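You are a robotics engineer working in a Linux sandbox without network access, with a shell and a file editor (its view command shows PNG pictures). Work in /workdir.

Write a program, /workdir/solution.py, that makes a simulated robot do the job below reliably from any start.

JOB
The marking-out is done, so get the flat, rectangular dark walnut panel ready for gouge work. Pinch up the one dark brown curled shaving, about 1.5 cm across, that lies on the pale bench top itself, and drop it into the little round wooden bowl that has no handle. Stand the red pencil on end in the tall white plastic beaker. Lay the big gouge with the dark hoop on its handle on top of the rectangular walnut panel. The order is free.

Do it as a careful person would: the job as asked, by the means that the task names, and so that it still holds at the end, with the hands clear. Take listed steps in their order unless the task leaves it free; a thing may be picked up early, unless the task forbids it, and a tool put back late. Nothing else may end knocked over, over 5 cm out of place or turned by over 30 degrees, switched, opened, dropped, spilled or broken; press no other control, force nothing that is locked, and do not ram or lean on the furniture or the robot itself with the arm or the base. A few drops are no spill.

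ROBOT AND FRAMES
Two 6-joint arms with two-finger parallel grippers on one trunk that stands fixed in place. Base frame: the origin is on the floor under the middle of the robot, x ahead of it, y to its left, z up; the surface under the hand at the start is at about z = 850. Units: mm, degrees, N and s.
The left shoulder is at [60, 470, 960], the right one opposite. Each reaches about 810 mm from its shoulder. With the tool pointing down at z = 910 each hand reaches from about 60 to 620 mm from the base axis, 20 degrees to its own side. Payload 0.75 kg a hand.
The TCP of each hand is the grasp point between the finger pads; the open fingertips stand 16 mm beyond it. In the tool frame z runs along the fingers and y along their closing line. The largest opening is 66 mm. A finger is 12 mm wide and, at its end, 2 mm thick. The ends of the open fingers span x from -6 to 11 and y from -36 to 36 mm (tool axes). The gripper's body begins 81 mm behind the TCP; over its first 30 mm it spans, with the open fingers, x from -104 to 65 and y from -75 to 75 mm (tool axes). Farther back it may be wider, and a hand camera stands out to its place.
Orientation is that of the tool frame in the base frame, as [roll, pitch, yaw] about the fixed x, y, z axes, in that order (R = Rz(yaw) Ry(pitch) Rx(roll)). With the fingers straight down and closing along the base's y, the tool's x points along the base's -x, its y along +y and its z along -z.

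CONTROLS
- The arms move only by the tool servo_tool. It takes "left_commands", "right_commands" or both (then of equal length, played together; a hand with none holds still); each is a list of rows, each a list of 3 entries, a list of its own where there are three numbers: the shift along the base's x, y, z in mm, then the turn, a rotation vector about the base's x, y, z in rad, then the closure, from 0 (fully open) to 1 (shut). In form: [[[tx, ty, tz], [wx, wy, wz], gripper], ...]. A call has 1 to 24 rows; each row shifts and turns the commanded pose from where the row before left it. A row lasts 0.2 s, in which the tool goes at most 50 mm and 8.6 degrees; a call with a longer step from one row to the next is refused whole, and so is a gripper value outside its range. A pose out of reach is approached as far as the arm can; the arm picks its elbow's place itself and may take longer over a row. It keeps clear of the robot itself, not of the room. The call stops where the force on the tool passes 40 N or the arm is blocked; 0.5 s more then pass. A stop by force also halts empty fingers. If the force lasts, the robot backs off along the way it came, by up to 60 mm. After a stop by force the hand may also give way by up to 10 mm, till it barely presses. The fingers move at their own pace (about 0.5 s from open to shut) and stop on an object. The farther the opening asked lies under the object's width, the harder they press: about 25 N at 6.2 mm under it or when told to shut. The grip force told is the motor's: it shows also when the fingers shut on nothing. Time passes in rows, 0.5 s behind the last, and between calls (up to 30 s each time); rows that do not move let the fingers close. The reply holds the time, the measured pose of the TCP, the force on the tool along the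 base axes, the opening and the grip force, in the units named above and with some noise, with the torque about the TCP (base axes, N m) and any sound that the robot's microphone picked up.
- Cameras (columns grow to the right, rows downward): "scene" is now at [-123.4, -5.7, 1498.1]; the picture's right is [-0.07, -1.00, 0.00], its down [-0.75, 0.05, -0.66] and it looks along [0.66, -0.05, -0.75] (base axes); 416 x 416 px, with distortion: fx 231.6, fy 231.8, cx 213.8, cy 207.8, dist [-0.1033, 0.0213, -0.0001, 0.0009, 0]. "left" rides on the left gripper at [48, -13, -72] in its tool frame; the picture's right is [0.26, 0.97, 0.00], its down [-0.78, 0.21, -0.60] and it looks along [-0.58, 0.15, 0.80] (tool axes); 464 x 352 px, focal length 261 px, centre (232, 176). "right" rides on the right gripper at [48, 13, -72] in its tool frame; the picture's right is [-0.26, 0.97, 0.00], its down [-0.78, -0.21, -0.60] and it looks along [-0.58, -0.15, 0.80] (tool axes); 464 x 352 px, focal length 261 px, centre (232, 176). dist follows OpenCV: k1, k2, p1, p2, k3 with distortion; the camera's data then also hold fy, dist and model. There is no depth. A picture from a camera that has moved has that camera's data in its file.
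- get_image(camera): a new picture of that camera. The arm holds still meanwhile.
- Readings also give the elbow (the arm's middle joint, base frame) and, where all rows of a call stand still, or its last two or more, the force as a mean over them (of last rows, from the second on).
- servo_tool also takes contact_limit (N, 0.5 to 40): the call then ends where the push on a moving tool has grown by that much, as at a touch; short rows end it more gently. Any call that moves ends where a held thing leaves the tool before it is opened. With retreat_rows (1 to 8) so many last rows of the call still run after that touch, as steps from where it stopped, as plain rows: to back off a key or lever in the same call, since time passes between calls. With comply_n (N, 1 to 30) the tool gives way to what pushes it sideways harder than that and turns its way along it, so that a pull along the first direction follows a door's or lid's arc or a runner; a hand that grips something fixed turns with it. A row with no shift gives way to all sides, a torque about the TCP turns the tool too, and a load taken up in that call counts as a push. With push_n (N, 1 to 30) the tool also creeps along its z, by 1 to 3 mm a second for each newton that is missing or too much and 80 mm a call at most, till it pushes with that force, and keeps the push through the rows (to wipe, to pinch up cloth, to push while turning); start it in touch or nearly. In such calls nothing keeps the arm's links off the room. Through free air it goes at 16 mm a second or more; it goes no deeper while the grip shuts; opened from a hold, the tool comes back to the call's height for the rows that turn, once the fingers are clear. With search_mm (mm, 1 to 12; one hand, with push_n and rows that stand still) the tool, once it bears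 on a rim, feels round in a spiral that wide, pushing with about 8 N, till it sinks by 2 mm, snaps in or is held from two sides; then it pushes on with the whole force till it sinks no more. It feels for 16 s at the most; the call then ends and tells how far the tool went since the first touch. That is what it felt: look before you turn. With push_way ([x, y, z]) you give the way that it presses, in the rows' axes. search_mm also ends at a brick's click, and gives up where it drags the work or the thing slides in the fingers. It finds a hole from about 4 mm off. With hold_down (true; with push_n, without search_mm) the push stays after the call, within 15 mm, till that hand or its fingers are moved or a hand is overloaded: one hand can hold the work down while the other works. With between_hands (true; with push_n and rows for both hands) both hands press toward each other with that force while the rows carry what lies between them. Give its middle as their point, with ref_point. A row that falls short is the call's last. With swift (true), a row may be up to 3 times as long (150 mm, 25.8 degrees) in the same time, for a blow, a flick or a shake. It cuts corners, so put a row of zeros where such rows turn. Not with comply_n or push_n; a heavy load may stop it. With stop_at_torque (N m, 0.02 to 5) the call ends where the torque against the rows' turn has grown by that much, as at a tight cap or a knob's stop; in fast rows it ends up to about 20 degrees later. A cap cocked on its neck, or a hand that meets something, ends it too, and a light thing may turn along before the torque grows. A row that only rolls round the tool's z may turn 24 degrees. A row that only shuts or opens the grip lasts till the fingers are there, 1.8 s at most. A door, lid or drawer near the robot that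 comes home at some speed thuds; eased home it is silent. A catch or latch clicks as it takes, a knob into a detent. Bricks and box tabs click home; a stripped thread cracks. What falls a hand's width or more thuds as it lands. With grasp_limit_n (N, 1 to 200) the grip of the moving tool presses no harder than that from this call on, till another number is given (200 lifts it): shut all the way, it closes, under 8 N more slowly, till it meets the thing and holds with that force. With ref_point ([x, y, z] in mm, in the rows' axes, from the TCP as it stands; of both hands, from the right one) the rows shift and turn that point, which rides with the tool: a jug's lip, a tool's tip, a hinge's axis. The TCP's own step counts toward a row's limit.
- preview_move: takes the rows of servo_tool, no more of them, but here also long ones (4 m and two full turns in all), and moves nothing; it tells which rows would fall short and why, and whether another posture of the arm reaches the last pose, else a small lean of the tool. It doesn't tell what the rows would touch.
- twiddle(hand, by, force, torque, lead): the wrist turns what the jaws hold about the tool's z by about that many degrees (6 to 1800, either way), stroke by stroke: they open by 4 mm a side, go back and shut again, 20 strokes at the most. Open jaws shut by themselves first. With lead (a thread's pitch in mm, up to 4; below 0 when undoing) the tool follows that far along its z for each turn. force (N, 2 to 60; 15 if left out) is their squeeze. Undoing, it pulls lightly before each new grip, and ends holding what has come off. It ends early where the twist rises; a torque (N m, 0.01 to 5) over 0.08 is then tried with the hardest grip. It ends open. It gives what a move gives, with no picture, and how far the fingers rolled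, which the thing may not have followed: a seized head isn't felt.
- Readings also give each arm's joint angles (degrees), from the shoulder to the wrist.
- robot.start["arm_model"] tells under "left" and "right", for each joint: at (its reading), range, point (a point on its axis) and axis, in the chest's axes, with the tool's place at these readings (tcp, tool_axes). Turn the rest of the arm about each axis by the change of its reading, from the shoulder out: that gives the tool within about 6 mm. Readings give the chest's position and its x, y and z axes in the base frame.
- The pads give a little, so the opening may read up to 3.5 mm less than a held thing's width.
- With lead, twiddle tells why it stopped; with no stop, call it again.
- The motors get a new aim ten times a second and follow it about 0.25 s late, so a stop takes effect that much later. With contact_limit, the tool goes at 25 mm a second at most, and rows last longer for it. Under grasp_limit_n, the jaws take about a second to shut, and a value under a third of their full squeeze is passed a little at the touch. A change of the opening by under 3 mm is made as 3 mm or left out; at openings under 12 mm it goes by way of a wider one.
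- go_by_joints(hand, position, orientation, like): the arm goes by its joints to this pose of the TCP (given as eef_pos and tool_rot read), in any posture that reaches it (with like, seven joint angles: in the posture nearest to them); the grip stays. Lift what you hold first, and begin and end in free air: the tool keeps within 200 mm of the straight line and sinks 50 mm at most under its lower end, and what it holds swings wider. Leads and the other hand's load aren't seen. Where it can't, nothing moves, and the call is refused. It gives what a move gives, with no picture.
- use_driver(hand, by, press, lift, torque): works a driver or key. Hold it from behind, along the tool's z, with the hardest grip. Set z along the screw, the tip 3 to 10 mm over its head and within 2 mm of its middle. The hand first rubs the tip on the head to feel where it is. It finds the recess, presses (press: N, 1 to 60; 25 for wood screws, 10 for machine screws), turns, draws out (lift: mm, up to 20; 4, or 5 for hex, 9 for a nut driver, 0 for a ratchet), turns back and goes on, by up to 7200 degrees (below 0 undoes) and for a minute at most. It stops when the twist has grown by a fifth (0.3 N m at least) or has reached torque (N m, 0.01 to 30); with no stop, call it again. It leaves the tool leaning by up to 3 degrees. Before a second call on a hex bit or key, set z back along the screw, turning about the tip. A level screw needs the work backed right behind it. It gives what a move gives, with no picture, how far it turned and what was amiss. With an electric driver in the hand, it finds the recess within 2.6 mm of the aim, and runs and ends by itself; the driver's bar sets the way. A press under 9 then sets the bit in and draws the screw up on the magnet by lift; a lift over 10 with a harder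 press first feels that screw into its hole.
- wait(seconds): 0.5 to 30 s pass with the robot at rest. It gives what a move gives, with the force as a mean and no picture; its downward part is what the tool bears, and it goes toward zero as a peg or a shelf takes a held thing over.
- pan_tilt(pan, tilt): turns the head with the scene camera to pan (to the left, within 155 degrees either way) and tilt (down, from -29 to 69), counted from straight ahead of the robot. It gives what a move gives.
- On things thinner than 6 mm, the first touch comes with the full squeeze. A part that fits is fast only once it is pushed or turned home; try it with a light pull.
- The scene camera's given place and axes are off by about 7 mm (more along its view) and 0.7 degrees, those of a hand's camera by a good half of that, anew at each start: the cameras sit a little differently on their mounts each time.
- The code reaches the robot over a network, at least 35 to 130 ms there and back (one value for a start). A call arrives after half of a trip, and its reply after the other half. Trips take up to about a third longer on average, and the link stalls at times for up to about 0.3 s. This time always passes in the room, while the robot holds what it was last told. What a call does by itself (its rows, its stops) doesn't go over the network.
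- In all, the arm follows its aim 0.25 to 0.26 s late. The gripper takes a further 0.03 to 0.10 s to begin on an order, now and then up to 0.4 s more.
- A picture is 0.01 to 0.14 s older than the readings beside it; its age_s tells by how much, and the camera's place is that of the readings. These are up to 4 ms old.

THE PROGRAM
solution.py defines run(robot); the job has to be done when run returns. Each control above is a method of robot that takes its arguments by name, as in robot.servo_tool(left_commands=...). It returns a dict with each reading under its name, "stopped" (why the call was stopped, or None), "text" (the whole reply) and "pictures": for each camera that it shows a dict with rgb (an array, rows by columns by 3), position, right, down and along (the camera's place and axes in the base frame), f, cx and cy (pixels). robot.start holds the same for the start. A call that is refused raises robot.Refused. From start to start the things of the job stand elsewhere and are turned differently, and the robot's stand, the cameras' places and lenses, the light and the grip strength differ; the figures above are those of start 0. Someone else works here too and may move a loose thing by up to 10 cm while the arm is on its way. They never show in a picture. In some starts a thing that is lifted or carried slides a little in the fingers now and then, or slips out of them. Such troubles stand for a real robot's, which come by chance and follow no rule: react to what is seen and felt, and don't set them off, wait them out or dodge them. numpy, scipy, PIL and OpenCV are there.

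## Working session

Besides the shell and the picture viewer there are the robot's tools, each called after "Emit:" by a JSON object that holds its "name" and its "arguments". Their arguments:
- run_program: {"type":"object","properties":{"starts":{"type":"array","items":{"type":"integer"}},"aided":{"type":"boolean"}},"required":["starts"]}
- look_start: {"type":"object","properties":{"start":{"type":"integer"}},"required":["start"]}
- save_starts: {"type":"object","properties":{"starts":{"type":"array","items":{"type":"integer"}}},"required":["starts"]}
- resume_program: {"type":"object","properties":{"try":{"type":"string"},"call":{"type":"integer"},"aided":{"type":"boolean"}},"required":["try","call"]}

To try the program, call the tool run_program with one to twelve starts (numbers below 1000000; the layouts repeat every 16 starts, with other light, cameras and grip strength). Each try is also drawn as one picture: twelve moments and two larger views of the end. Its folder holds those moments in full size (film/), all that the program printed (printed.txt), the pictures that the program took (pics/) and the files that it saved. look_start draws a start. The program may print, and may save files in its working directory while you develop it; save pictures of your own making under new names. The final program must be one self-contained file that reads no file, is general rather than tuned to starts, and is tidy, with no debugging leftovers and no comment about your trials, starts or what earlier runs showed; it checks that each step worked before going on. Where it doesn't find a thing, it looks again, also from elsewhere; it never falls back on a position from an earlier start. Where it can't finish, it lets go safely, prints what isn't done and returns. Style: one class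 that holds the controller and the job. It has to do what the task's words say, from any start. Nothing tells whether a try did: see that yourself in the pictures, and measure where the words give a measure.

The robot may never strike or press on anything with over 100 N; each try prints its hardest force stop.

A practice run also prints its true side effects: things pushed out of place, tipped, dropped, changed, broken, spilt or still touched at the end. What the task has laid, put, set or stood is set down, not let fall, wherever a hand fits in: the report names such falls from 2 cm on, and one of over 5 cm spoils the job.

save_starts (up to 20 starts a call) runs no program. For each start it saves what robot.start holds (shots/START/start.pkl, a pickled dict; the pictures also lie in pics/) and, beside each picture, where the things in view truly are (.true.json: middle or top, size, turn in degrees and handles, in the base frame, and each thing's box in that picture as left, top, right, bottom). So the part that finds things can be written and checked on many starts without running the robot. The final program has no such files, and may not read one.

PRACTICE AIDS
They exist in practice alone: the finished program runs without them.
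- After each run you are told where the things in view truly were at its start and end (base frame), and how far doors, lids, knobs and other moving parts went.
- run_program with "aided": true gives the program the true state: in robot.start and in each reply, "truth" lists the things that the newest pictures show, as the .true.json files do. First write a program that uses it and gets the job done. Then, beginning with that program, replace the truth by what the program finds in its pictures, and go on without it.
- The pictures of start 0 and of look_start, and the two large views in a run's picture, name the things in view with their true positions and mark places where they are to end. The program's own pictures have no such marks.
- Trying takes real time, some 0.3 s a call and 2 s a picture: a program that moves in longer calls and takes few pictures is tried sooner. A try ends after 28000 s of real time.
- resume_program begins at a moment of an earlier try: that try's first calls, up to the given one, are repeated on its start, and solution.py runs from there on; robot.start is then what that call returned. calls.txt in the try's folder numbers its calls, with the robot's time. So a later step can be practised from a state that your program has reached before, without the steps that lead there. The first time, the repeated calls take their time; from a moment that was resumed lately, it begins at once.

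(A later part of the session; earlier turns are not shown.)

```bash
cd /workdir && wc -l src/* && cat src/80_job.py
```

```text
  135 src/00_head.py
   15 src/05_init.py
   65 src/10_kin.py
  128 src/20_cam.py
  111 src/30_cal.py
  143 src/40_see.py
  297 src/50_plan.py
  111 src/60_move.py
  153 src/70_world.py
  317 src/80_job.py
    4 src/90_tail.py
 1479 total
    # ------------------------------------------------------------------ handling things

    def hemmed_in(self, name, grasp_cost):
        return grasp_cost > CRAMPED[name] and bool(self.neighbours(name))

    def best_arm(self, name, plan):
        """The arm that can best take a thing, or else rake it free; and the least cost of a grasp."""
        thing = self.find(name)
        costs = {key: plan(arm, thing).cost for key, arm in self.arms.items()}
        hemmed_in = self.hemmed_in(name, min(costs.values()))

        def rank(arm):
            return (hemmed_in and self.plan_raking(arm, name).cost, costs[arm.name],
                    np.linalg.norm(thing.place - arm.shoulder))

        return min(self.arms.values(), key=rank), min(costs.values())

    def holds(self, arm):
        low, high = WIDTHS[arm.load.name]
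        return low < arm.opening < high and self.reading[arm.name + "_finger_force"] > 1.5

    def check_hold(self, arm):
        if not self.holds(arm):
            raise RuntimeError("the %s is not in the fingers" % arm.load.name)

    def neighbours(self, name):
        """The other things that lie close to a thing, the closest first."""
        gaps = {other: self.gap_between(name, other) for other in LOOKS if other != name and other in self.things}
        return sorted((other for other in gaps if gaps[other] < 28), key=gaps.get)

    def rake(self, arm, name, stroke):
        """Draws a thing along the bench with the shut fingertips."""
        self.grip(arm, 0)
        self.touch_down(arm, stroke.position, stroke.axes)
        self.shift(arm, self.pose(arm)[0] + RAKE * stroke.way - UP / 2, stroke.axes, CREEP)
        self.things[name].place = self.things[name].place + RAKE * stroke.way
        self.from_head.pop(name, None)
        self.let_go(arm, 0, LIFT * UP - 8 * stroke.way)

    def hover(self, arm, name, pose):
        """Stops short of a pose and tells whether the thing and all others lie as they were expected.
        If so, the pose is set by the thing's exact place."""
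        planned, posture = dict(self.things), self.inverse(arm, pose.position - HOVER * pose.axes[:, 2], pose.axes)
        self.travel(arm, posture)
        self.survey([other for other in LOOKS if other != name and other in self.things])
        seen = self.sight(arm, name, 20, least_seen=0.25)
        if not seen or self.apart(name, self.things[name], planned[name]) > 14:
            self.measure(arm, name)
            if self.apart(name, self.things[name], planned[name]) > 6:
                return False
            self.travel(arm, posture)
        spin = turn(2, wrap(self.things[name].yaw - planned[name].yaw, np.pi))
        pose.position = self.things[name].place + spin @ (pose.position - planned[name].place)
        pose.axes = spin @ pose.axes
        return all(self.things[other] is planned[other] for other in planned if other != name)

    def approach(self, arm, name, plan):
        """Hovers over a thing, raked into the open if need be; gives the grasp."""
        for tried in range(7):
            for other in self.neighbours(name):
                if self.things[other].by_hand != arm.name:
                    self.measure(arm, other)
            grasp = plan(arm, self.things[name])
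            self.dbg("  grasp cost %.1f near %s" % (grasp.cost, self.neighbours(name)))
            stroke = tried < 3 and self.hemmed_in(name, grasp.cost) and self.plan_raking(arm, name)
            if stroke and np.isfinite(stroke.cost):
                if self.hover(arm, name, stroke):
                    self.dbg("  nudge %s cost %.1f way %s gaps %s" % (name, stroke.cost, stroke.way, [self.gap_between(name, o) for o in self.neighbours(name)]))
                    self.rake(arm, name, stroke)
                    self.measure(arm, name)
            elif np.isinf(grasp.cost):
                raise RuntimeError("the %s hand cannot take the %s" % (arm.name, name))
            elif self.hover(arm, name, grasp):
                return grasp
        raise RuntimeError("the %s is never where it was seen" % name)

    def pick(self, arm, name, plan):
        """Takes a thing and lifts it."""
        grasp = self.approach(arm, name, plan)
        thing, position, axes = self.things[name], grasp.position, grasp.axes
        self.grip(arm, OPENINGS[name])
        to_panel_top = BENCH + SOLIDS["panel"][3] - thing.place[2] if thing.place[2] > BENCH else 0
        self.touch_down(arm, position, axes, above=6 + max(to_panel_top, 0), beyond=25)
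        thing.place[2] += min(self.pose(arm)[0][2] - position[2] + 4, 0)     # it lies lower than was thought
        self.grip(arm, *PINCHES[name])
        self.dbg("  gripped %s width %.1f force %s off %s F %s" % (name, arm.opening, self.reading[arm.name + "_finger_force"], self.pose(arm)[0] - position, self.reading[arm.name + "_wrist_force"]))
        arm.load = self.as_load(name, thing, *self.pose(arm))
        self.handled.add(name)
        self.placed.discard(name)
        self.check_hold(arm)
        self.shift(arm, position + LIFT * UP, axes, SLOW)
        self.check_hold(arm)

    def carry(self, arm, position, axes):
        """Takes the load to a pose: straight, and so no higher than need be, where the way is clear."""
        self.park(self.other(arm))
        path = self.straight_path(arm, position, axes)
        within_reach = np.isfinite(self.strain(arm, path)).all()
        if within_reach and self.clearance(arm, path, arm.opening, arm.load).min() > 12:
            self.glide(arm, path, CAREFUL)
        else:
            self.follow_route(arm, path[-1], CAREFUL)
        self.check_hold(arm)

    def let_go(self, arm, opening, way):
        """Opens the fingers a little, draws back along way, and opens them fully."""
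        self.grip(arm, opening)
        arm.load = None
        position, axes = self.pose(arm)
        self.shift(arm, position + way, axes, SLOW)
        self.grip(arm, WIDEST)

    def lay_down(self, arm, plan):
        """Lowers the load from above its planned place until it rests there."""
        name = arm.load.name
        self.touch_down(arm, plan.position, plan.axes, above=10, beyond=12)
        self.check_hold(arm)
        self.things[name] = Record(place=plan.place, yaw=plan.yaw, by_hand=arm.name)
        self.from_head.pop(name, None)
        self.let_go(arm, OPENINGS[name], -HOVER * plan.axes[:, 2])

    def put_back(self, arm):
        """Lays the load where it was taken."""
        thing = self.things[arm.load.name]
        axes = turn(2, thing.yaw) @ arm.load.axes
        position = thing.place - axes @ arm.load.foot
        self.carry(arm, position + LIFT * UP, axes)
        self.lay_down(arm, Record(position=position, axes=axes, place=thing.place, yaw=thing.yaw))

    def rise_clear(self, arm):
        """Lifts the hand straight up, as far as it takes to be clear of everything."""
        position, axes = self.pose(arm)
        line = position + np.arange(0, 221, 10)[:, None] * UP
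        joints = self.inverse(arm, line, np.broadcast_to(axes, (len(line), 3, 3)))
        gap = np.nan_to_num(self.clearance(arm, joints, arm.opening, arm.load), nan=-np.inf)
        best = np.minimum(gap, 25).argmax()
        if best:
            self.shift(arm, line[best], axes, SLOW)

    def note_fall(self, arm):
        """Expects a lost load on the bench, under where it was held."""
        position, axes = self.pose(arm)
        thing = self.things[arm.load.name]
        thing.place = np.append((position + axes @ arm.load.balls[:, :3].mean(axis=0))[:2], BENCH)
        self.from_head.pop(arm.load.name, None)
        arm.load = None

    def recover(self):
        """After a failed attempt: backs off, sets down whatever is held and takes the hands away."""
        for arm in self.arms.values():
            if arm.load and not self.holds(arm):
                self.note_fall(arm)
                self.grip(arm, min(max(RELEASE, arm.opening + 10), WIDEST))
            self.rise_clear(arm)
            if arm.load:
                self.put_back(arm)
            self.grip(arm, WIDEST)
            self.park(arm)
        for arm in self.arms.values():
            self.home(arm)
        self.survey()

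    # ------------------------------------------------------------------ the job

    def shaving_is_in_bowl(self):
        """It is if it shows there, or if it was let go there and has not come to lie beside the bowl."""
        arm = self.nearest_arm(self.find("bowl").place)
        for slant in (None, (60, -10), (-60, -10)):
            view = self.measure(arm, "bowl", CLOSE_LOOK, slant)
            if "shaving" not in self.handled:
                return False
            if self.shows_shaving_in_bowl(view):
                return True
            for stray in self.locate_shavings(view):
                if stray.fit > 0.6:
                    self.things["shaving"] = Record(place=stray.place, yaw=stray.yaw, by_hand=arm.name)
                    return False
        return "shaving" in self.placed

    def put_shaving_in_bowl(self):
        arm, _ = self.best_arm("shaving", self.plan_shaving_grasp)
        self.measure(arm, "shaving")
        self.survey()
        self.pick(arm, "shaving", self.plan_shaving_grasp)
        for _ in range(4):
            planned, drop = self.things["bowl"], self.plan_drop(arm)
            if np.isinf(drop.cost):
                break
            self.carry(arm, drop.position + 80 * UP, drop.axes)
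            if self.sight(arm, "bowl") and self.apart("bowl", self.things["bowl"], planned) < 15:
                position = drop.position + self.things["bowl"].place - planned.place
                self.shift(arm, position + 20 * UP, drop.axes)
                self.shift(arm, position, drop.axes, CREEP)
                self.check_hold(arm)
                self.let_go(arm, RELEASE, LIFT * UP)
                self.forget("shaving")
                self.placed.add("shaving")
                return
            self.measure(arm, "bowl")
        raise RuntimeError("the bowl cannot be reached")

    def pencil_is_in_beaker(self):
        arm = self.nearest_arm(self.find("beaker").place)
        return self.shows_pencil_in_beaker(self.measure(arm, "beaker"))

    def move_pencil(self):
        """Turns and shifts the pencil on the bench, to where its end can be taken."""
        arm, _ = self.best_arm("pencil", self.plan_middle_grasp)
        self.park(arm)
        view = self.scene_view()
        self.measure(arm, "pencil")
        self.pick(arm, "pencil", self.plan_middle_grasp)
        plan = self.plan_better_place(arm, arm.load, view)
        if np.isinf(plan.cost):
            raise RuntimeError("there is no better place for the pencil")
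        self.carry(arm, plan.position + LIFT * UP, plan.axes)
        self.lay_down(arm, plan)

    def stand_pencil_in_beaker(self):
        self.measure(self.best_arm("pencil", self.plan_pencil_grasp)[0], "pencil")
        self.survey()
        if self.best_arm("pencil", self.plan_pencil_grasp)[1] > 5.2:
            self.move_pencil()
            self.measure(self.best_arm("pencil", self.plan_pencil_grasp)[0], "pencil")
        arm, _ = self.best_arm("pencil", self.plan_pencil_grasp)
        self.pick(arm, "pencil", self.plan_pencil_grasp)
        for _ in range(5):
            planned, plan = self.things["beaker"], self.plan_insertion(arm, arm.load)
            if np.isinf(plan.cost):
                break
            self.carry(arm, plan.position + OVER_RIM * UP, plan.axes)
            balls = self.locate_held_pencil(self.scene_view(), arm)
            if np.linalg.norm(balls - arm.load.balls[:, :3], axis=1).max() > 9:
                arm.load.balls[:, :3] = balls
            elif not self.survey(["beaker"]) or not self.things["beaker"].by_hand:
                self.measure(arm, "beaker")
            elif self.things["beaker"] is planned:
                self.shift(arm, plan.position + 60 * UP, plan.axes)
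                self.touch_down(arm, plan.position, plan.axes, above=10, beyond=7)
                self.check_hold(arm)
                self.let_go(arm, RELEASE, LIFT * UP - 15 * plan.axes[:, 2])
                self.forget("pencil")
                return
        raise RuntimeError("the pencil cannot be brought over the beaker")

    def gouge_is_on_panel(self):
        """One that has fallen there counts only if it cannot be taken up and laid down properly."""
        self.find("panel")
        arm, _ = self.best_arm("gouge", self.plan_gouge_grasp)
        self.measure(arm, "panel")
        self.measure(arm, "gouge")
        gouge = self.things["gouge"]
        inside = self.level_gap("panel", gouge.place + np.outer([-65, 0, 55], heading(gouge.yaw))).max() < -8
        return inside and ("gouge" in self.placed or np.isinf(self.best_arm("gouge", self.plan_gouge_grasp)[1]))

    def lay_gouge_on_panel(self):
        arm, _ = self.best_arm("gouge", self.plan_gouge_grasp)
        self.calibrate(arm)
        self.survey()
        self.pick(arm, "gouge", self.plan_gouge_grasp)
        for _ in range(4):
            planned, plan = self.things["panel"], self.plan_laying(arm, arm.load)
            if np.isinf(plan.cost):
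                break
            self.carry(arm, plan.position + 35 * UP, plan.axes)
            self.survey(["panel"])
            if self.apart("panel", self.things["panel"], planned) < 15:
                self.lay_down(arm, plan)
                self.placed.add("gouge")
                return
        raise RuntimeError("the gouge cannot be brought over the panel")

    def attempt(self, is_done, do):
        """Does a step until it is seen to be done; tells whether it is."""
        for tried in range(ATTEMPTS + 1):
            try:
                self.dbg("== %s %d" % (do.__name__, tried))
                if is_done():
                    return True
                if tried < ATTEMPTS:
                    do()
            except self.failures as trouble:
                print("A step failed:", trouble)
                self.troubles += 1
                self.make_safe()
                if isinstance(trouble, LookupError):
                    break
        return False

    def make_safe(self):
        """Recovers; if that fails again and again, opens the fingers where they are."""
        for _ in range(3):
            try:
                return self.recover()
            except self.failures as trouble:
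                print("Backing off failed:", trouble)
        for arm in self.arms.values():
            arm.load, arm.closure = None, 0.0
            self.reading = self.robot.servo_tool(**{arm.name + "_commands": [[[0, 0, 0], [0, 0, 0], 0]] * 3})

    def set_up(self):
        """Takes the arms out of the head's view and has a first look at the bench."""
        for arm in self.arms.values():
            self.home(arm)
        self.reading = self.robot.pan_tilt(pan=0, tilt=48)
        self.survey(LOOKS)

    def run(self):
        self.set_up()
        steps = {"the shaving is not in the bowl": (self.shaving_is_in_bowl, self.put_shaving_in_bowl),
                 "the pencil is not in the beaker": (self.pencil_is_in_beaker, self.stand_pencil_in_beaker),
                 "the gouge is not on the panel": (self.gouge_is_on_panel, self.lay_gouge_on_panel)}
        undone = [words for words, step in steps.items() if not self.attempt(*step)]
        if self.troubles:                    # a mishap may have undone an earlier step
            undone = [words for words, step in steps.items() if not self.attempt(*step)]
        self.make_safe()
        print("Not done: " + "; ".join(undone) if undone else "All done.")
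```

```bash
cd /workdir && cat src/00_head.py src/05_init.py src/10_kin.py src/20_cam.py
```

```text
"""Gets the walnut panel ready for gouge work.

The shaving goes into the bowl, the pencil into the beaker and the gouge onto the panel.
Lengths are in mm, angles in radians, and places in the base frame unless a name says otherwise.
"""
from itertools import product
from types import SimpleNamespace as Record

import cv2
import numpy as np
from scipy.ndimage import map_coordinates
from scipy.optimize import least_squares, minimize
from scipy.sparse.csgraph import dijkstra
from scipy.spatial.transform import Rotation

DEG = np.pi / 180
UP = np.array([0.0, 0.0, 1.0])
FINGERS_DOWN = np.diag([-1.0, 1.0, -1.0])
BENCH = 850.0
BENCH_HUE = (0.065, 0.09)                        # logs of red over green and of green over blue

# The arm and its hand (tool axes).
JOINTS = [0, 1, 3, 4, 5, 6]                      # the readings that belong to real joints
JOINT_PLAY = np.array([0.15, 0.7, 0.48, 0.2, 0.25, 0.15]) * DEG    # lag from friction, each way
WIDEST = 66.0
TIP = np.array([5.5, 0.0, 16.0])                 # middle of the shut fingertips
TIP_HALF_WIDTH = 5.0
FINGER_BACK = np.array([0.2, 0.42, -1.0])        # a finger's outline, from its tip's +x corner
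FINGER_FRONT = np.array([-0.35, 0.09, -1.0])     # and from its -x corner
HAND_BALLS = np.array([                          # x, y, z and radius of the gripper's body and cameras
    [0, -50, -96, 26], [0, 0, -96, 26], [0, 50, -96, 26], [48, 0, -85, 22],
    [-80, 0, -118, 30], [0, 0, -135, 36], [0, 0, -200, 45]], float)
FINGER_BALLS = 24                                # so many of an arm's balls trace its fingers
FAST, CAREFUL, SLOW, CREEP = 34.0, 20.0, 8.0, 2.5    # paces, in mm a row
PARK = np.array([280.0, 500.0, 1160.0])          # the left hand's; the right one's lies opposite

# The things: half length, half width, rounding and height of the room that each takes up.
SOLIDS = {"panel": (100, 65, 0, 22), "gouge": (100, 0, 15, 30), "pencil": (83, 0, 4, 8),
          "shaving": (7, 0, 2.5, 5), "bowl": (0, 0, 31, 29), "beaker": (0, 0, 46, 165)}
CLUTTER_FRONT, CLUTTER_HEIGHT = 590, 105         # allowed for whatever stands beyond the things
PENCIL_FOOT = 11.0                               # over the bench, when it stands in the beaker
PENCIL_GRIP = 62.0                               # from the middle of its red paint
GOUGE_GRIP, GOUGE_BALANCE = -28.0, -15.0         # from its middle toward its edge
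HANDLE_AXIS = 14.0
HOVER, LIFT = 42.0, 55.0                         # back along the fingers before a grasp, and up after it
OVER_RIM = 183.0                                 # the pencil's lift over its place in the beaker
DROP_HEIGHT = 20.0                               # of the fingertips in the bowl, over the bench
OPENINGS = {"shaving": 24.0, "pencil": 26.0, "gouge": 40.0}
FULL_FORCE = 200
PINCHES = {"shaving": (2.6, 7.5),                # opening and force: quick or hard jaws would flick it away
           "pencil": (0, FULL_FORCE), "gouge": (0, FULL_FORCE)}
WIDTHS = {"shaving": (1.5, 21), "pencil": (3, 11), "gouge": (17, 34)}      # as read when held
STEP, TOUCH_LAG, EASE = 1.5, 2.0, 2.5            # a touch-down's step, the lag that ends it, and its easing off
CRAMPED = {"shaving": 8.3, "pencil": 8.3, "gouge": 4.5}    # from this cost of its grasp, a thing is raked free
RAKE = 30.0                                      # by a stroke of this length
LOOK_DISTANCE, CLOSE_LOOK = 230.0, 150.0
ATTEMPTS = 6
RELEASE = 18.0                                   # the opening inside the bowl and the beaker

# How each thing looks from above: the height of its outline, the angles to try, and its patches.
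# A patch is (colour, weight, x, y, half length, half width, rounding) in the thing's own axes.
# A "not" colour only counts against a match; the others count for it where seen and else against.
LOOKS = {
    "panel": (11, range(0, 180, 6), [
        ("walnut", 1, 0, 0, 100, 65, 0),
        ("not walnut", 0.7, 0, 0, 100, 65, 15), ("not walnut", -0.7, 0, 0, 100, 65, 0)]),
    "gouge": (14, range(0, 360, 6), [
        ("amber", 1, -48, 0, 50, 13, 0), ("steel", 0.4, -105, 0, 6, 13, 0), ("steel", 0.5, 56, 0, 54, 11, 0),
        ("not amber", 0.5, -48, 0, 50, 13, 12), ("not amber", -0.5, -48, 0, 50, 13, 0),
        ("not steel", 0.3, 56, 26, 54, 10, 0), ("not steel", 0.3, 56, -26, 54, 10, 0)]),
    "pencil": (4, range(0, 180, 3), [
        ("red", 1, 0, 0, 67, 3.5, 0), ("not red", 0.1, 0, 0, 67, 3.5, 10), ("not red", -0.1, 0, 0, 67, 3.5, 0),
        ("not reddish", 0.4, 0, 12, 67, 3.5, 0), ("not reddish", 0.4, 0, -12, 67, 3.5, 0)]),
    "bowl": (29, [0], [
        ("hollow", 1, 0, 0, 0, 0, 26), ("not dark", 0.6, 0, 0, 0, 0, 46), ("not dark", -0.6, 0, 0, 0, 0, 29)]),
    "beaker": (165, [0], [
        ("white", 1, 0, 0, 0, 0, 45), ("white", -0.8, 0, 0, 0, 0, 30),
        ("not bluish", 0.7, 0, 0, 0, 0, 56), ("not bluish", -0.7, 0, 0, 0, 0, 45)]),
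}
LEAST_FIT = {"panel": 0.22, "gouge": 0.22, "pencil": 0.17, "bowl": 0.3, "beaker": 0.22}
WORK_CENTRE, WORK_HALF = np.array([370.0, 30.0]), np.array([290.0, 530.0])    # where the arms reach


def turn(axis, angle):
    """Rotation matrices about the x (0), y (1) or z (2) axis."""
    angle = np.asarray(angle, float)
    i, j = (axis + 1) % 3, (axis + 2) % 3
    matrix = np.zeros(angle.shape + (3, 3))
    matrix[..., axis, axis] = 1
    matrix[..., i, i] = matrix[..., j, j] = np.cos(angle)
    matrix[..., j, i] = np.sin(angle)
    matrix[..., i, j] = -np.sin(angle)
    return matrix


def heading(yaw):
    """Level unit vectors."""
    return turn(2, yaw)[..., 0]


def tool_axes(yaw, pitch=0.0, roll=0.0):
    """Fingers down, closing across the heading yaw, pitched back along it and rolled round it."""
    return turn(2, yaw) @ turn(0, roll) @ turn(1, pitch) @ FINGERS_DOWN


def choices(*values):
    """Every combination of the values, as one flat array for each."""
    return [grid.ravel() for grid in np.meshgrid(*values, indexing="ij")]


def wrap(angle, period=2 * np.pi):
    return (angle + period / 2) % period - period / 2


def blur(image, sigma):
    return cv2.GaussianBlur(image.astype(np.float32), (0, 0), sigma)


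def disc(size):
    return cv2.getStructuringElement(cv2.MORPH_ELLIPSE, (size, size))


def ramp(value, low, high):
    """0 at low, 1 at high."""
    return np.clip((value - low) / (high - low), 0, 1)


def corner_distance(one, other):
    """Signed distance from a square corner, given those from its two sides."""
    return np.hypot(np.maximum(one, 0), np.maximum(other, 0)) + np.minimum(np.maximum(one, other), 0)


class BenchJob:
    """The controller and the job."""

    def __init__(self, robot):
        self.robot = robot
        self.failures = (RuntimeError, LookupError, ValueError, robot.Refused)
        self.reading = robot.start
        self.arms = {name: self.make_arm(name) for name in ("left", "right")}
        self.hues = {"scene": [], "left": [], "right": []}    # the bench's, in each picture so far
        self.things = {}                     # where each thing is believed to be
        self.from_head = {}                  # where the head's camera last showed it
        self.offsets = {}                    # from there to where the hands find it
        self.scene_shift = np.zeros(3)       # the usual such offset
        self.handled = set()                 # the things that have been taken up
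        self.placed = set()                  # and those that have then been let go where they belong
        self.troubles = 0
        self.random = np.random.default_rng(0)

    # ------------------------------------------------------------------ kinematics

    def make_arm(self, name):
        """An arm's geometry, with the state of its controller and of its calibration."""
        start = self.robot.start
        model = start["arm_model"][name]
        points = np.array(model["point"])
        sense = np.sign(model["axis"][0][2])
        upper = turn(2, -sense * model["at"][0] * DEG) @ (points[3] - points[1])
        position, axes = self.read_pose(name)
        picture = start["pictures"][name]
        return Record(
            name=name, sense=sense, shoulder=points[1] + start["chest position"],
            upper=np.linalg.norm(upper), fore=np.linalg.norm(points[5] - points[3]),
            hand=np.linalg.norm(model["tcp"] - points[5]),
            kink=np.arctan2(upper[0], upper[2]) - model["at"][1] * DEG,
            limits=np.array(model["range"])[JOINTS].T * DEG,
            lens=axes.T @ (picture["position"] - position),
            lens_axes=axes.T @ np.column_stack([picture[k] for k in ("right", "down", "along")]),
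            command=(position, axes), rising=np.ones(6, bool), lags=np.array([-JOINT_PLAY, JOINT_PLAY]),
            closure=0.0, opening=WIDEST, load=None,
            errors=np.zeros(12), tips=None, views=[], ties=[])

    @staticmethod
    def forward(arm, joints):
        """TCP, tool axes, elbow and wrist for joint angles (any leading shape)."""
        q = np.moveaxis(joints, -1, 0)
        base = turn(2, arm.sense * q[0])
        elbow = arm.shoulder + (base @ turn(1, q[1] + arm.kink))[..., 2] * arm.upper
        fore = base @ turn(1, q[1] + q[2])
        wrist = elbow + fore[..., 2] * arm.fore
        axes = fore @ turn(2, arm.sense * q[3]) @ turn(1, q[4]) @ turn(2, arm.sense * q[5])
        return wrist + axes[..., 2] * arm.hand, axes, elbow, wrist

    @staticmethod
    def inverse(arm, position, axes, reached=False):
        """Joint angles with the elbow up and the wrist bent forward; NaN for a pose out of reach."""
        span = position - axes[..., 2] * arm.hand - arm.shoulder
        length = np.linalg.norm(span, axis=-1)
        yaw = np.arctan2(span[..., 1], span[..., 0])
        slope = np.arccos(span[..., 2] / length)
        if reached:
            length = min(length, arm.upper + arm.fore - 0.01)
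        excess = arm.upper ** 2 - arm.fore ** 2
        with np.errstate(invalid="ignore"):
            upper = slope - np.arccos((length ** 2 + excess) / (2 * arm.upper * length))
            fore = slope + np.arccos((length ** 2 - excess) / (2 * arm.fore * length))
        wrist = np.swapaxes(turn(2, yaw) @ turn(1, fore), -1, -2) @ axes
        return np.stack([arm.sense * yaw, upper - arm.kink, fore - upper + arm.kink,
                         arm.sense * np.arctan2(wrist[..., 1, 2], wrist[..., 0, 2]),
                         np.arccos(np.clip(wrist[..., 2, 2], -1, 1)),
                         arm.sense * np.arctan2(wrist[..., 2, 1], -wrist[..., 2, 0])], axis=-1)

    def read_pose(self, name):
        angles = self.reading[name + "_tool_rot"]
        return (np.array(self.reading[name + "_eef_pos"], float),
                Rotation.from_euler("xyz", angles, degrees=True).as_matrix())

    def joints(self, arm):
        """The true joint angles: the readings, corrected by the calibration."""
        return self.inverse(arm, *self.read_pose(arm.name), reached=True) + arm.errors[:6]

    def pose(self, arm):
        return self.forward(arm, self.joints(arm))[:2]

    # ------------------------------------------------------------------ cameras

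    def make_view(self, picture, arm=None):
        """A picture with its camera; a hand's picture also has the joints as they were read."""
        view = Record(
            rgb=picture["rgb"].astype(np.float32), arm=arm, position=np.array(picture["position"]),
            axes=np.column_stack([picture[k] for k in ("right", "down", "along")]),
            focal=np.array([picture["f"], picture.get("fy", picture["f"])]),
            centre=np.array([picture["cx"], picture["cy"]]) - 0.5,
            dist=np.array(picture.get("dist", np.zeros(5)), float),
            free=np.ones(picture["rgb"].shape[:2], np.uint8))
        if arm:
            axes = view.axes @ arm.lens_axes.T
            view.joints = self.inverse(arm, view.position - axes @ arm.lens, axes, reached=True)
            view.opening = self.reading[arm.name + "_width"]
            self.correct_view(view)
        view.tones = self.tones(view, arm.name if arm else "scene")
        return view

    def hand_view(self, arm):
        view = self.make_view(self.robot.get_image(camera=arm.name)["pictures"][arm.name], arm)
        if arm.tips is not None and view.opening > WIDEST - 3:
            self.learn_from(view)
        return view

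    def scene_view(self):
        """A picture from the head, with the arms and a carried gouge masked out."""
        view = self.make_view(self.robot.get_image(camera="scene")["pictures"]["scene"])
        for arm in self.arms.values():
            bulky = arm.load if arm.load and arm.load.name == "gouge" else None
            centres, radii = self.balls(arm, self.joints(arm), arm.opening, bulky)
            local = (centres - self.scene_shift - view.position) @ view.axes
            for pixel, size in zip(self.to_pixels(view, local), (radii + 14) * view.focal[0] / local[:, 2]):
                cv2.circle(view.free, pixel.round().astype(int), max(int(size), 1), 0, -1)
        return view

    @staticmethod
    def mount(arm, errors):
        """The hand camera's place and axes in the tool frame."""
        return arm.lens + errors[6:9], Rotation.from_rotvec(errors[9:]).as_matrix() @ arm.lens_axes

    def camera_pose(self, arm, joints, errors):
        position, axes = self.forward(arm, joints + errors[:6])[:2]
        lens, lens_axes = self.mount(arm, errors)
        return position + axes @ lens, axes @ lens_axes

    def correct_view(self, view):
        """Gives a hand's view its calibrated place, and masks out the fingers."""
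        arm = view.arm
        view.position, view.axes = self.camera_pose(arm, view.joints, arm.errors)
        lens, lens_axes = self.mount(arm, arm.errors)
        covered = np.zeros_like(view.free)
        for outline in self.finger_outlines(view.opening, 60):
            if view.opening < WIDEST - 10:       # the fingers' roots then stand in the view
                outline = np.vstack([outline, outline[1] + [0, 70, 0], outline[1] - [0, 70, 0]])
            pixels = self.to_pixels(view, (outline - lens) @ lens_axes)
            cv2.fillConvexPoly(covered, cv2.convexHull(pixels.round().astype(np.int32)), 1)
        view.free = 1 - cv2.dilate(covered, np.ones((9, 9), np.uint8))

    @staticmethod
    def finger_outlines(opening, length):
        """Four points along each finger's outline, round its tip, in the tool frame."""
        back = TIP + [TIP_HALF_WIDTH, opening / 2, 0]
        front = TIP + [-TIP_HALF_WIDTH, opening / 2, 0]
        outline = np.array([back + FINGER_BACK * length, back, front, front + FINGER_FRONT * length])
        return np.array([outline, outline * [1, -1, 1]])

    @staticmethod
    def to_pixels(view, points):
        """Pixels of points in the camera's own frame; what lies behind it goes far outside."""
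        x, y = np.moveaxis(points[..., :2] / np.maximum(points[..., 2:], 1e-3), -1, 0)
        k1, k2, p1, p2, k3 = view.dist
        r2 = np.minimum(x * x + y * y, 3.0)
        gain = 1 + r2 * (k1 + r2 * (k2 + r2 * k3))
        bent = np.stack([x * gain + 2 * p1 * x * y + p2 * (r2 + 2 * x * x),
                         y * gain + 2 * p2 * x * y + p1 * (r2 + 2 * y * y)], axis=-1)
        return np.clip(bent * view.focal + view.centre, -1e4, 1e4)

    def sample(self, view, image, points):
        """An image's values at these points, and which of the points the view shows."""
        pixels = self.to_pixels(view, (points - view.position) @ view.axes)
        where = [pixels[..., 1], pixels[..., 0]]
        return (map_coordinates(image, where, order=1),
                map_coordinates(view.free, where, order=0) > 0)

    def plan_view(self, view, image, centre, half, step):
        """An image redrawn as a map of the level plane through centre: rows along y, columns x."""
        x, y = np.meshgrid(*[np.arange(-h, h + step / 2, step) for h in np.broadcast_to(half, 2)])
        points = centre + np.dstack([x, y, 0 * x])
        local = (points - view.position) @ view.axes
        pixels = self.to_pixels(view, local).astype(np.float32)
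        shown = cv2.remap(view.free, pixels, None, cv2.INTER_NEAREST) > 0
        shown &= view.position[2] - centre[2] > 0.35 * np.linalg.norm(local, axis=-1)
        if shown.any():
            image = blur(image, max(0.3, 0.35 * step * view.focal[0] / np.median(local[shown, 2])))
        drawn = cv2.remap(image, pixels, None, cv2.INTER_LINEAR, borderMode=cv2.BORDER_REPLICATE)
        return drawn, shown, points

    def bench_samples(self, view, tones):
        """The tones of the light pixels where the bench should be."""
        drawn, shown, _ = self.plan_view(view, tones, np.array([420, 0, BENCH]), (170, 600), 5)
        seen = drawn[shown] if shown.sum() > 30 else tones[view.free > 0]
        return seen[seen[:, 0] > np.percentile(seen[:, 0], 80) - 0.4]

    def bench_hue(self, view, camera, logs, clipped):
        """The bench's hue as this camera has shown it so far. The robot's own dark grey, low in the
        picture, tells the colour cast well enough to sort the bench from other light things."""
        low = blur(view.rgb[2 * len(view.rgb) // 3:], 3).reshape(-1, 3)
        grey = low[low.sum(axis=1) <= np.percentile(low.sum(axis=1), 40)]
        expected = np.median(-np.diff(np.log(grey + 4)), axis=0) + BENCH_HUE
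        bench = self.bench_samples(view, np.dstack([logs.mean(axis=2), -np.diff(logs), clipped.max(axis=2)]))
        usable = (bench[:, 3] < 0.1) & (abs((bench[:, 1:3] - expected).sum(axis=1)) < 0.15)
        self.hues[camera].append(np.median(bench[usable, 1:3], axis=0) if usable.mean() > 0.03 else expected)
        return np.median(self.hues[camera], axis=0)

    def tones(self, view, camera):
        """Lightness, redness and yellowness as log ratios to the bare bench.
        An over-exposed channel is filled in from the others."""
        rgb = blur(view.rgb, 0.6)
        logs, clipped = np.log(rgb + 4), ramp(rgb, 240, 252)
        red, yellow = self.bench_hue(view, camera, logs, clipped)
        levels = logs - np.float32([red + yellow, yellow, 0])
        trusted = np.minimum((levels + clipped).min(axis=2), levels.max(axis=2))
        levels += clipped * np.maximum(trusted[..., None] - levels, 0)
        tones = np.dstack([levels.mean(axis=2), -np.diff(levels)])
        tones[..., 0] -= np.median(self.bench_samples(view, tones)[:, 0])
        return tones
```

```bash
cd /workdir && cat src/30_cal.py src/40_see.py src/60_move.py
```

```text
    # ------------------------------------------------------------------ calibration

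    def find_fingertips(self, arm, views):
        """Fits the open fingers' outline to the pictures, which tells how the camera sits."""
        view = views[0]
        light = blur(np.max([v.rgb.mean(axis=2) for v in views], axis=0), 0.8)
        light = ramp(light, 40, np.percentile(light, 70))
        outlines = self.finger_outlines(WIDEST, 18)
        share = np.linspace(0.1, 0.9, 12)[:, None, None, None]
        points = outlines[:, :-1] + share * np.diff(outlines, axis=1)

        def pixels(tool_points, shift):
            return self.to_pixels(view, (tool_points - arm.lens - shift) @ arm.lens_axes)

        corners = pixels(outlines, 0)
        outward = np.diff(corners, axis=1)[..., ::-1] * [1, -1]
        outward /= np.linalg.norm(outward, axis=-1, keepdims=True)
        inward = corners.mean(axis=1, keepdims=True) - corners[:, 1:]
        outward *= -np.sign((outward * inward).sum(axis=-1, keepdims=True))

        def mismatch(shift, gap):
            edge = pixels(points, shift)
            inside, outside = [map_coordinates(light, (edge + s * outward).T[::-1], order=1)
                               for s in (-gap, gap)]
            return (inside - outside).mean()

        shift = min(product(np.arange(-10.0, 11, 2), repeat=3), key=lambda s: mismatch(np.array(s), 4))
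        for gap in (3, 1):
            simplex = np.vstack([shift, shift + np.eye(3)])
            shift = minimize(mismatch, shift, args=(gap,), method="Nelder-Mead",
                             options={"initial_simplex": simplex, "xatol": 0.05}).x
        arm.tips = pixels(outlines[:, 1:3], shift)
        arm.errors[6:9] = shift

    def grain(self, view, centre):
        """The bench's fine pattern as a map, and where the map is bare bench."""
        drawn, shown, points = self.plan_view(view, view.tones, centre, 230, 1.0)
        soft = blur(drawn, 2)
        bare = shown & (soft[..., 0] > -0.6) & (abs(soft[..., 1]) < 0.1) & (abs(soft[..., 2]) < 0.13)
        bare &= np.linalg.norm(points - view.position, axis=-1) < 480
        bare = cv2.erode(bare.astype(np.uint8), np.ones((7, 7), np.uint8))
        light = drawn[..., 0] * bare
        fine, coarse = [blur(light, s) / (blur(bare, s) + 1e-3) for s in (0.9, 3.5)]
        return np.clip(fine - coarse, -0.06, 0.06) * bare, bare, points

    def tie_views(self, new, old, search):
        """Pairs of rays, each in its camera's frame, that meet on the same mark on the bench."""
        centre = self.aim_point(new)
        grain, bare, points = self.grain(new, centre)
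        other, other_bare, _ = self.grain(old, centre)
        half, rim = 18, 18 + search
        usable = cv2.blur((bare & other_bare).astype(np.float32), (2 * half + 1,) * 2) > 0.9
        usable[:rim] = usable[-rim:] = usable[:, :rim] = usable[:, -rim:] = False
        marks = cv2.goodFeaturesToTrack(grain, 60, 0.02, 16, mask=usable.astype(np.uint8), blockSize=9)
        pairs = []
        for col, row in [] if marks is None else marks[:, 0].astype(int):
            fit = cv2.matchTemplate(other[row - rim:row + rim + 1, col - rim:col + rim + 1],
                                    grain[row - half:row + half + 1, col - half:col + half + 1],
                                    cv2.TM_CCOEFF_NORMED)
            _, best, _, (i, j) = cv2.minMaxLoc(fit)
            if best < 0.5 or not (0 < i < 2 * search and 0 < j < 2 * search):
                continue
            fraction = [(c - a) / (2 * (2 * b - a - c) + 1e-9)
                        for a, b, c in (fit[j, i - 1:i + 2], fit[j - 1:j + 2, i])]
            if cv2.circle(fit, (i, j), 5, 0, -1).max() < best - 0.08:
                shift = np.append(np.array([i, j]) + fraction - search, 0)
                pairs.append([points[row, col], points[row, col] + shift])
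        if len(pairs) >= 4:
            here, there = np.swapaxes(pairs, 0, 1)
            new.arm.ties.append([(v.joints, (p - v.position) @ v.axes) for v, p in ((new, here), (old, there))])

    @staticmethod
    def aim_point(view):
        """The place on the bench that a hand's view shows best."""
        ray = view.axes @ [0, -0.25, 1]
        return view.position + ray * (view.position[2] - BENCH) / max(-ray[2], 0.4)

    def fit_errors(self, arm):
        """Finds the joints' and the camera mount's errors with which all the pictures agree."""
        spread = np.r_[np.multiply([0.01, 0.7, 0.7, 2.5, 2.5, 2.5], DEG), [3.0] * 3, [0.4 * DEG] * 3]
        corners = self.finger_outlines(WIDEST, 1)[:, 1:3]

        def on_bench(joints, rays, errors):
            position, axes = self.camera_pose(arm, joints, errors)
            rays = rays @ axes.T
            return position[:2] + rays[:, :2] * (BENCH - position[2]) / rays[:, 2:]

        def misfit(scaled):
            errors = scaled * spread
            lens, lens_axes = self.mount(arm, errors)
            tips = self.to_pixels(arm.views[0], (corners - lens) @ lens_axes) - arm.tips
            gaps = [(on_bench(*a, errors) - on_bench(*b, errors)).ravel() for a, b in arm.ties]
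            return np.concatenate([np.tile(scaled / 3, 9), np.tile(tips.ravel(), 4)] + gaps)

        scaled = np.clip(arm.errors / spread, -4.9, 4.9)
        for loss in ("soft_l1", "cauchy"):
            scaled = least_squares(misfit, scaled, bounds=(-5, 5), loss=loss, f_scale=1.5, max_nfev=25).x
        arm.errors = scaled * spread
        for view in arm.views:
            self.correct_view(view)

    def learn_from(self, view, search=14):
        """Adds a view with open fingers to its arm's calibration."""
        arm = view.arm
        centre = self.aim_point(view)
        for old in sorted(arm.views, key=lambda v: np.linalg.norm(self.aim_point(v) - centre))[:3]:
            self.tie_views(view, old, search)
        arm.views.append(view)
        del arm.views[4:-16], arm.ties[6:-30]
        self.fit_errors(arm)

    # ------------------------------------------------------------------ finding things

    def colours(self, view):
        """How well each pixel fits each of the things' colours, from 0 to 1."""
        light, red, yellow = np.moveaxis(view.tones, -1, 0)
        cool = -(red + yellow)
        walnut = ramp(red, 0.06, 0.13) * ramp(light, -0.15, -0.35) * ramp(yellow, 0.25, 0.15)
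        if view.arm:
            paint, like_paint = ramp(red - yellow, 0.16, 0.28), np.zeros_like(red)
        else:                                # from the head, the pencil is as faint as a strip of walnut
            narrow = cv2.morphologyEx(red, cv2.MORPH_TOPHAT, np.ones((7, 7), np.uint8))
            paint, like_paint = ramp(np.minimum(narrow, red + 0.04 - yellow), 0.02, 0.1), walnut
        bluish = ramp(cool, 0.14, 0.26) * ramp(light, -0.8, -0.5)
        glaring = ramp(blur(view.rgb, 0.6).min(axis=2), 233, 247)
        return {
            "walnut": walnut,
            "amber": ramp(yellow, 0.1, 0.27) * ramp(red, 0.05, 0.15),
            "steel": ramp(cool - 0.1 * light, 0.0, 0.12) * ramp(light, -0.2, -0.45),
            "red": paint * ramp(light, -1.7, -1.4),
            "reddish": like_paint,
            "dark": ramp(light, -0.6, -1.05),
            "hollow": ramp(light, -0.5, -0.85) * ramp(red, 0.01, 0.06) * ramp(yellow, 0.2, 0.14),
            "bluish": bluish,
            "white": np.maximum(bluish, glaring / 2)}

    def match(self, view, colours, patches, centre, reach, yaws, step):
        """Slides and turns a pattern over a view; gives the best fit, place and yaw, and the share seen."""
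        size = int(max(np.hypot(abs(x) + a, abs(y) + b) + r for _, _, x, y, a, b, r in patches) / step) + 1
        half = (np.ceil(np.asarray(reach) / step) + size) * step
        maps = {}
        for name in {patch[0] for patch in patches}:
            drawn, shown, points = self.plan_view(view, colours[name.split()[-1]], centre, half, step)
            maps[name] = (-2 * drawn if name.startswith("not") else 2 * drawn - 1) * shown
        inner = np.s_[size:-size, size:-size]
        grid = np.dstack(np.meshgrid(*[np.arange(-size, size + 1) * step] * 2))
        best = None
        for yaw in yaws:
            u, v = np.moveaxis(grid @ turn(2, yaw)[:2, :2], -1, 0)
            kernels = dict.fromkeys(maps, 0)
            for name, weight, x, y, half_x, half_y, rounding in patches:
                edge = corner_distance(abs(u - x) - half_x, abs(v - y) - half_y) - rounding
                kernels[name] += weight * ramp(edge, step / 2, -step / 2).astype(np.float32)
            body = sum(kernel for name, kernel in kernels.items() if not name.startswith("not"))
            fit = sum(cv2.filter2D(maps[name], -1, kernels[name]) for name in maps)[inner] / body.sum()
            row, col = np.unravel_index(fit.argmax(), fit.shape)
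            if best is None or fit[row, col] > best.fit:
                seen = (shown[row:row + 2 * size + 1, col:col + 2 * size + 1] * body).sum() / body.sum()
                best = Record(fit=fit[row, col], place=points[inner][row, col], yaw=yaw, seen=seen)
        return best

    def locate(self, view, name, near=None, reach=130, floor=BENCH, least_seen=0.6):
        """Where a view shows a thing (its place on the floor it stands on, and its yaw), or None."""
        height, angles, patches = LOOKS[name]
        colours = self.colours(view)
        centre, reach = (WORK_CENTRE, WORK_HALF) if near is None else (near[:2], reach)
        found = self.match(view, colours, patches, np.append(centre, floor + height), reach,
                           np.multiply(angles, DEG), 3.0)
        yaws = found.yaw + (np.linspace(-4, 4, 11) * DEG if len(angles) > 1 else np.zeros(1))
        found = self.match(view, colours, patches, found.place, 7, yaws, 1.0)
        found.place[2] = floor
        self.dbg_found = found
        if name == "pencil" and found.place[0] > CLUTTER_FRONT:      # red tools stand there
            return None
        return found if found.seen > least_seen and found.fit > LEAST_FIT[name] * found.seen else None

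    def locate_shavings(self, view):
        """Small, longish, dark brown things on the bench, each with how much it is like the shaving.
        It stands out as darker than the bench round it or, in another thing's shade, as redder."""
        tones, shown, points = self.plan_view(view, view.tones, self.aim_point(view) + 2 * UP, 210, 0.7)
        light, red, yellow = np.moveaxis(tones, -1, 0)
        ground = cv2.medianBlur(np.uint8(ramp(light, -2, 0.55) * 255), 25) / 100 - 2
        redder = 4.5 * cv2.morphologyEx(np.float32(red), cv2.MORPH_TOPHAT, disc(13)) * ramp(light, -0.3, -0.6)
        bench = shown & (ground > -0.95) & (abs(red + yellow) < 0.2)
        from_panel = self.level_gap("panel", points) if "panel" in self.things else np.inf
        found = (self.streaks(ground - light, bench, 10, red, shown, points)
                 + self.streaks(redder * (from_panel > 1.5), bench | (from_panel < 7), 5.5, red, shown, points))
        return sorted(found, key=lambda thing: -thing.fit)

    def streaks(self, contrast, plain, widest, red, shown, points):
        """The shaving-like marks that stand out alone in a map's plain parts."""
        found, rim = [], 11
        bare = plain & (abs(contrast) < 0.27)
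        count, labels, stats, _ = cv2.connectedComponentsWithStats(np.uint8((contrast > 0.27) & shown))
        for label in range(1, count):
            left, top, width, height, area = stats[label]
            if not 20 < area < 450 or min(left, top) < rim:
                continue
            window = np.s_[top - rim:top + height + rim, left - rim:left + width + rim]
            blob = labels[window] == label
            away = cv2.distanceTransform(np.uint8(~blob), cv2.DIST_L2, 3)
            alone = bare[window][(away > 3) & (away < rim)].mean()
            strength = np.percentile(contrast[window][blob], 85)
            core = blob & (contrast[window] > strength / 2)
            spots = points[window][core]
            spread, directions = np.linalg.eigh(np.cov(spots[:, :2].T))
            width, length = np.sqrt(12 * abs(spread))
            redness = np.median(red[window][core]) - np.median(red[window][away > 3])
            fit = (ramp(alone, 0.75, 0.98) ** 2 * ramp(strength, 0.25, 0.5) * ramp(width, widest, widest / 2)
                   * ramp(redness, 0, 0.05) * ramp(redness, 0.35, 0.2) * ramp(length, 5, 11) * ramp(length, 26, 20)
                   * ramp(self.gaps(spots.mean(axis=0), ("shaving",)), -12, 4))
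            if fit > 0.15 and shown[window][away < 4].all() and spots[:, 0].max() < CLUTTER_FRONT + 20:
                found.append(Record(place=np.append(spots.mean(axis=0)[:2], BENCH),
                                    yaw=np.arctan2(*directions[::-1, 1]), fit=fit))
                self.dbg_note = found[-1].mode = int(widest < 9); found[-1].info = np.array([alone, strength, width, length, redness])
        return found

    def shows_shaving_in_bowl(self, view):
        """Whether a thin streak that is redder and less yellow than the wood lies in the bowl."""
        step, centre = 0.4, self.things["bowl"].place + SOLIDS["bowl"][3] * UP
        tones, shown, points = self.plan_view(view, view.tones, centre, 32, step)
        inside = shown & (np.linalg.norm(points - centre, axis=-1) < 23)
        hue = blur(tones[..., 1] - tones[..., 2], 1.5)
        streak = cv2.morphologyEx(np.where(inside, hue, hue.max()), cv2.MORPH_TOPHAT, disc(15)) * inside
        streak *= np.minimum(np.exp(tones[..., 0] - np.percentile(tones[inside, 0], 75)), 1)
        _, labels = cv2.connectedComponents(np.uint8(streak > 0.045))
        self.dbg("  streak %.2f" % (np.bincount(labels.ravel(), (streak * (labels > 0)).ravel()).max() * step ** 2))
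        return np.bincount(labels.ravel(), (streak * (labels > 0)).ravel()).max() * step ** 2 > 0.6

    def shows_pencil_in_beaker(self, view):
        """Whether something red shows within the beaker's rim."""
        centre = self.things["beaker"].place + SOLIDS["beaker"][3] * UP
        tones, shown, points = self.plan_view(view, view.tones, centre, 44, 1.0)
        inside = shown & (np.linalg.norm(points - centre, axis=-1) < 41)
        redness = tones[..., 1] - np.median(tones[inside, 1])
        self.dbg("  beaker red %s" % [int((inside & (redness > t) & (tones[..., 0] < -0.25)).sum()) for t in (0.1, 0.15, 0.2, 0.3, 0.4)])
        return (inside & (redness > 0.2) & (tones[..., 0] < -0.25)).sum() > 25

    def locate_held_pencil(self, view, arm):
        """The held pencil's balls, swung round the pinch to where the head's view shows them."""
        foot, top = self.pencil_ends(arm.load)
        way = (foot - top) / np.linalg.norm(foot - top)
        pinch = top + way * ((TIP - top) @ way)
        swing, aside = choices(np.arange(-70, 71, 1.5) * DEG, np.arange(-30, 31, 2))
        ways = turn(1, swing) @ way
        starts = pinch + aside[:, None] * np.cross(ways, [0, 1, 0])
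        points = starts[:, None] + np.linspace(25, 115, 24)[:, None] * ways[:, None]
        position, axes = self.pose(arm)
        offset = self.offsets.get("beaker", self.scene_shift)
        red, shown = self.sample(view, self.colours(view)["red"], position - offset + points @ axes.T)
        fit = ((red - 0.4) * shown).mean(axis=1) / 0.6 - abs(swing) / 5
        self.dbg("  held pencil fit %.2f swing %.1f aside %.0f" % (fit.max(), swing[fit.argmax()] / DEG, aside[fit.argmax()]))
        spin = turn(1, swing[fit.argmax()] if fit.max() > 0.2 else 0)
        return pinch + (arm.load.balls[:, :3] - pinch) @ spin.T
    # ------------------------------------------------------------------ moving

    def send(self, arm, rows, **options):
        """Plays rows of shifts and turns. A stop ends the present attempt."""
        for first in range(0, len(rows), 24):
            commands = [[list(shift), list(spin), arm.closure] for shift, spin in rows[first:first + 24]]
            self.reading = self.robot.servo_tool(**{arm.name + "_commands": commands}, **options)
            stopped = self.reading["stopped"]
            for each in self.arms.values():
                each.opening = self.reading[each.name + "_width"]
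                if stopped and (each is arm or each.name + " hand" in stopped):
                    each.command = self.read_pose(each.name)
            if stopped:
                raise RuntimeError(stopped)

    def grip(self, arm, opening, force=FULL_FORCE):
        arm.closure = 1 - opening / WIDEST
        self.send(arm, [((0, 0, 0), (0, 0, 0))] * 3, grasp_limit_n=force)

    def command(self, arm, postures, may_reverse=True):
        """Commands each posture in turn, leading every joint by its lag in the way that it moves;
        gives by how much each joint then falls short."""
        rows, last = [], self.joints(arm)
        for posture in postures:
            moving = (abs(posture - last) > 0.4 * JOINT_PLAY) & may_reverse
            arm.rising, last = np.where(moving, posture > last, arm.rising), np.where(moving, posture, last)
            aim = posture + np.where(arm.rising, arm.lags[1], arm.lags[0])
            position, axes = self.forward(arm, aim - arm.errors[:6])[:2]
            shift, spin = position - arm.command[0], Rotation.from_matrix(axes @ arm.command[1].T).as_rotvec()
            count = int(max(np.linalg.norm(shift) / 49, np.linalg.norm(spin) / (8.4 * DEG))) + 1
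            rows += [((shift / count).tolist(), (spin / count).tolist())] * count
            arm.command = position, axes
        self.send(arm, rows)
        return postures[-1] - self.joints(arm)

    def glide(self, arm, path, pace):
        """Follows a path of postures through free air with a soft start and end, and learns the lags."""
        if np.isnan(path).any():
            raise RuntimeError("the way leads out of the %s arm's reach" % arm.name)
        position, axes = self.forward(arm, path)[:2]
        spin = Rotation.from_matrix(axes[1:] @ np.swapaxes(axes[:-1], 1, 2)).magnitude()
        spin = np.maximum(spin, 0.7 * abs(np.diff(path, axis=0)).max(axis=1))
        steps = np.maximum(np.linalg.norm(np.diff(position, axis=0), axis=1), 5 * spin / DEG) / pace
        along = np.append(0, np.cumsum(steps + 1e-6))
        calls = int(along[-1] / 14) + 1
        share = np.linspace(0, 1, int(1.5 * along[-1] / calls) + 3)[1:]
        for call in range(calls):
            due = (call + share ** 2 * (3 - 2 * share)) / calls * along[-1]
            rose = arm.rising
            short = self.command(arm, np.column_stack([np.interp(due, along, q) for q in path.T]))
            arm.lags += np.clip(short, -DEG, DEG) * [~(arm.rising & ~rose), ~(rose & ~arm.rising)]
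            arm.lags.sort(axis=0)

    def straight_path(self, arm, position, axes):
        here, turned = self.pose(arm)
        share = np.linspace(0, 1, 40)[:, None]
        spins = Rotation.from_rotvec(share * Rotation.from_matrix(axes @ turned.T).as_rotvec())
        return self.inverse(arm, here + share * (position - here), spins.as_matrix() @ turned)

    def shift(self, arm, position, axes, pace=CAREFUL):
        """Moves the tool in a straight line; gives by how much the fingertips miss their place."""
        self.glide(arm, self.straight_path(arm, position, axes), pace)
        here, turned = self.pose(arm)
        self.dbg("  shift miss %s" % (position - here + (axes - turned) @ TIP))
        return np.linalg.norm(position - here + (axes - turned) @ TIP)

    def travel(self, arm, goal, pace=FAST):
        """Takes an arm to a posture, with the other arm out of its way."""
        self.park(self.other(arm))
        self.follow_route(arm, goal, pace)

    def other(self, arm):
        return self.arms["right" if arm.name == "left" else "left"]

    def follow_route(self, arm, goal, pace=FAST):
        for posture in self.route(arm, goal):
            self.glide(arm, np.linspace(self.joints(arm), posture, 30), pace)

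    @staticmethod
    def parking_place(arm):
        return PARK * [1, np.sign(arm.shoulder[1]), 1]

    def park(self, arm):
        if np.linalg.norm(self.pose(arm)[0] - self.parking_place(arm)) > 40:
            self.follow_route(arm, self.inverse(arm, self.parking_place(arm), FINGERS_DOWN))

    def home(self, arm):
        """Sends an arm by its joints to its parking place, from which its commands are then counted."""
        self.reading = self.robot.go_by_joints(
            hand=arm.name, position=self.parking_place(arm).tolist(), orientation=[180, 0, 180],
            like=self.reading[arm.name + "_joint angles"])
        arm.command = self.parking_place(arm), FINGERS_DOWN

    def touch_down(self, arm, position, axes, above=6.0, beyond=7.0):
        """Lowers the tool in small steps from above a pose until it meets something, then eases off."""
        for _ in range(3):
            self.shift(arm, position + (above + 12) * UP, axes, SLOW)
            if self.shift(arm, position + above * UP, axes, CREEP) < 3.5:
                break
        levels = [self.pose(arm)[0][2] - position[2]]
        for level in np.arange(above, -beyond, -STEP) - STEP:
            self.command(arm, [self.inverse(arm, position + level * UP, axes)], may_reverse=False)
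            levels.append(self.pose(arm)[0][2] - position[2])
            self.dbg("  step %.1f at %.1f F %s xy %s" % (level, levels[-1], self.reading[arm.name + "_wrist_force"], (self.pose(arm)[0]-position)[:2].round(1)))
            stalled = len(levels) > 2 and levels[-3] - levels[-1] < STEP and levels[-2] - levels[-1] < STEP / 3
            if stalled and levels[-1] - level > TOUCH_LAG * (1 + 3 * ramp(levels[-1], 1.5, 5.5)):
                eased = self.inverse(arm, position + (levels[-1] + EASE) * UP, axes)
                self.command(arm, [eased], may_reverse=False)
                self.dbg("  eased %.1f F %s xy %s" % (self.pose(arm)[0][2] - position[2] - levels[-1], self.reading[arm.name + "_wrist_force"], (self.pose(arm)[0]-position)[:2].round(1)))
                return
```

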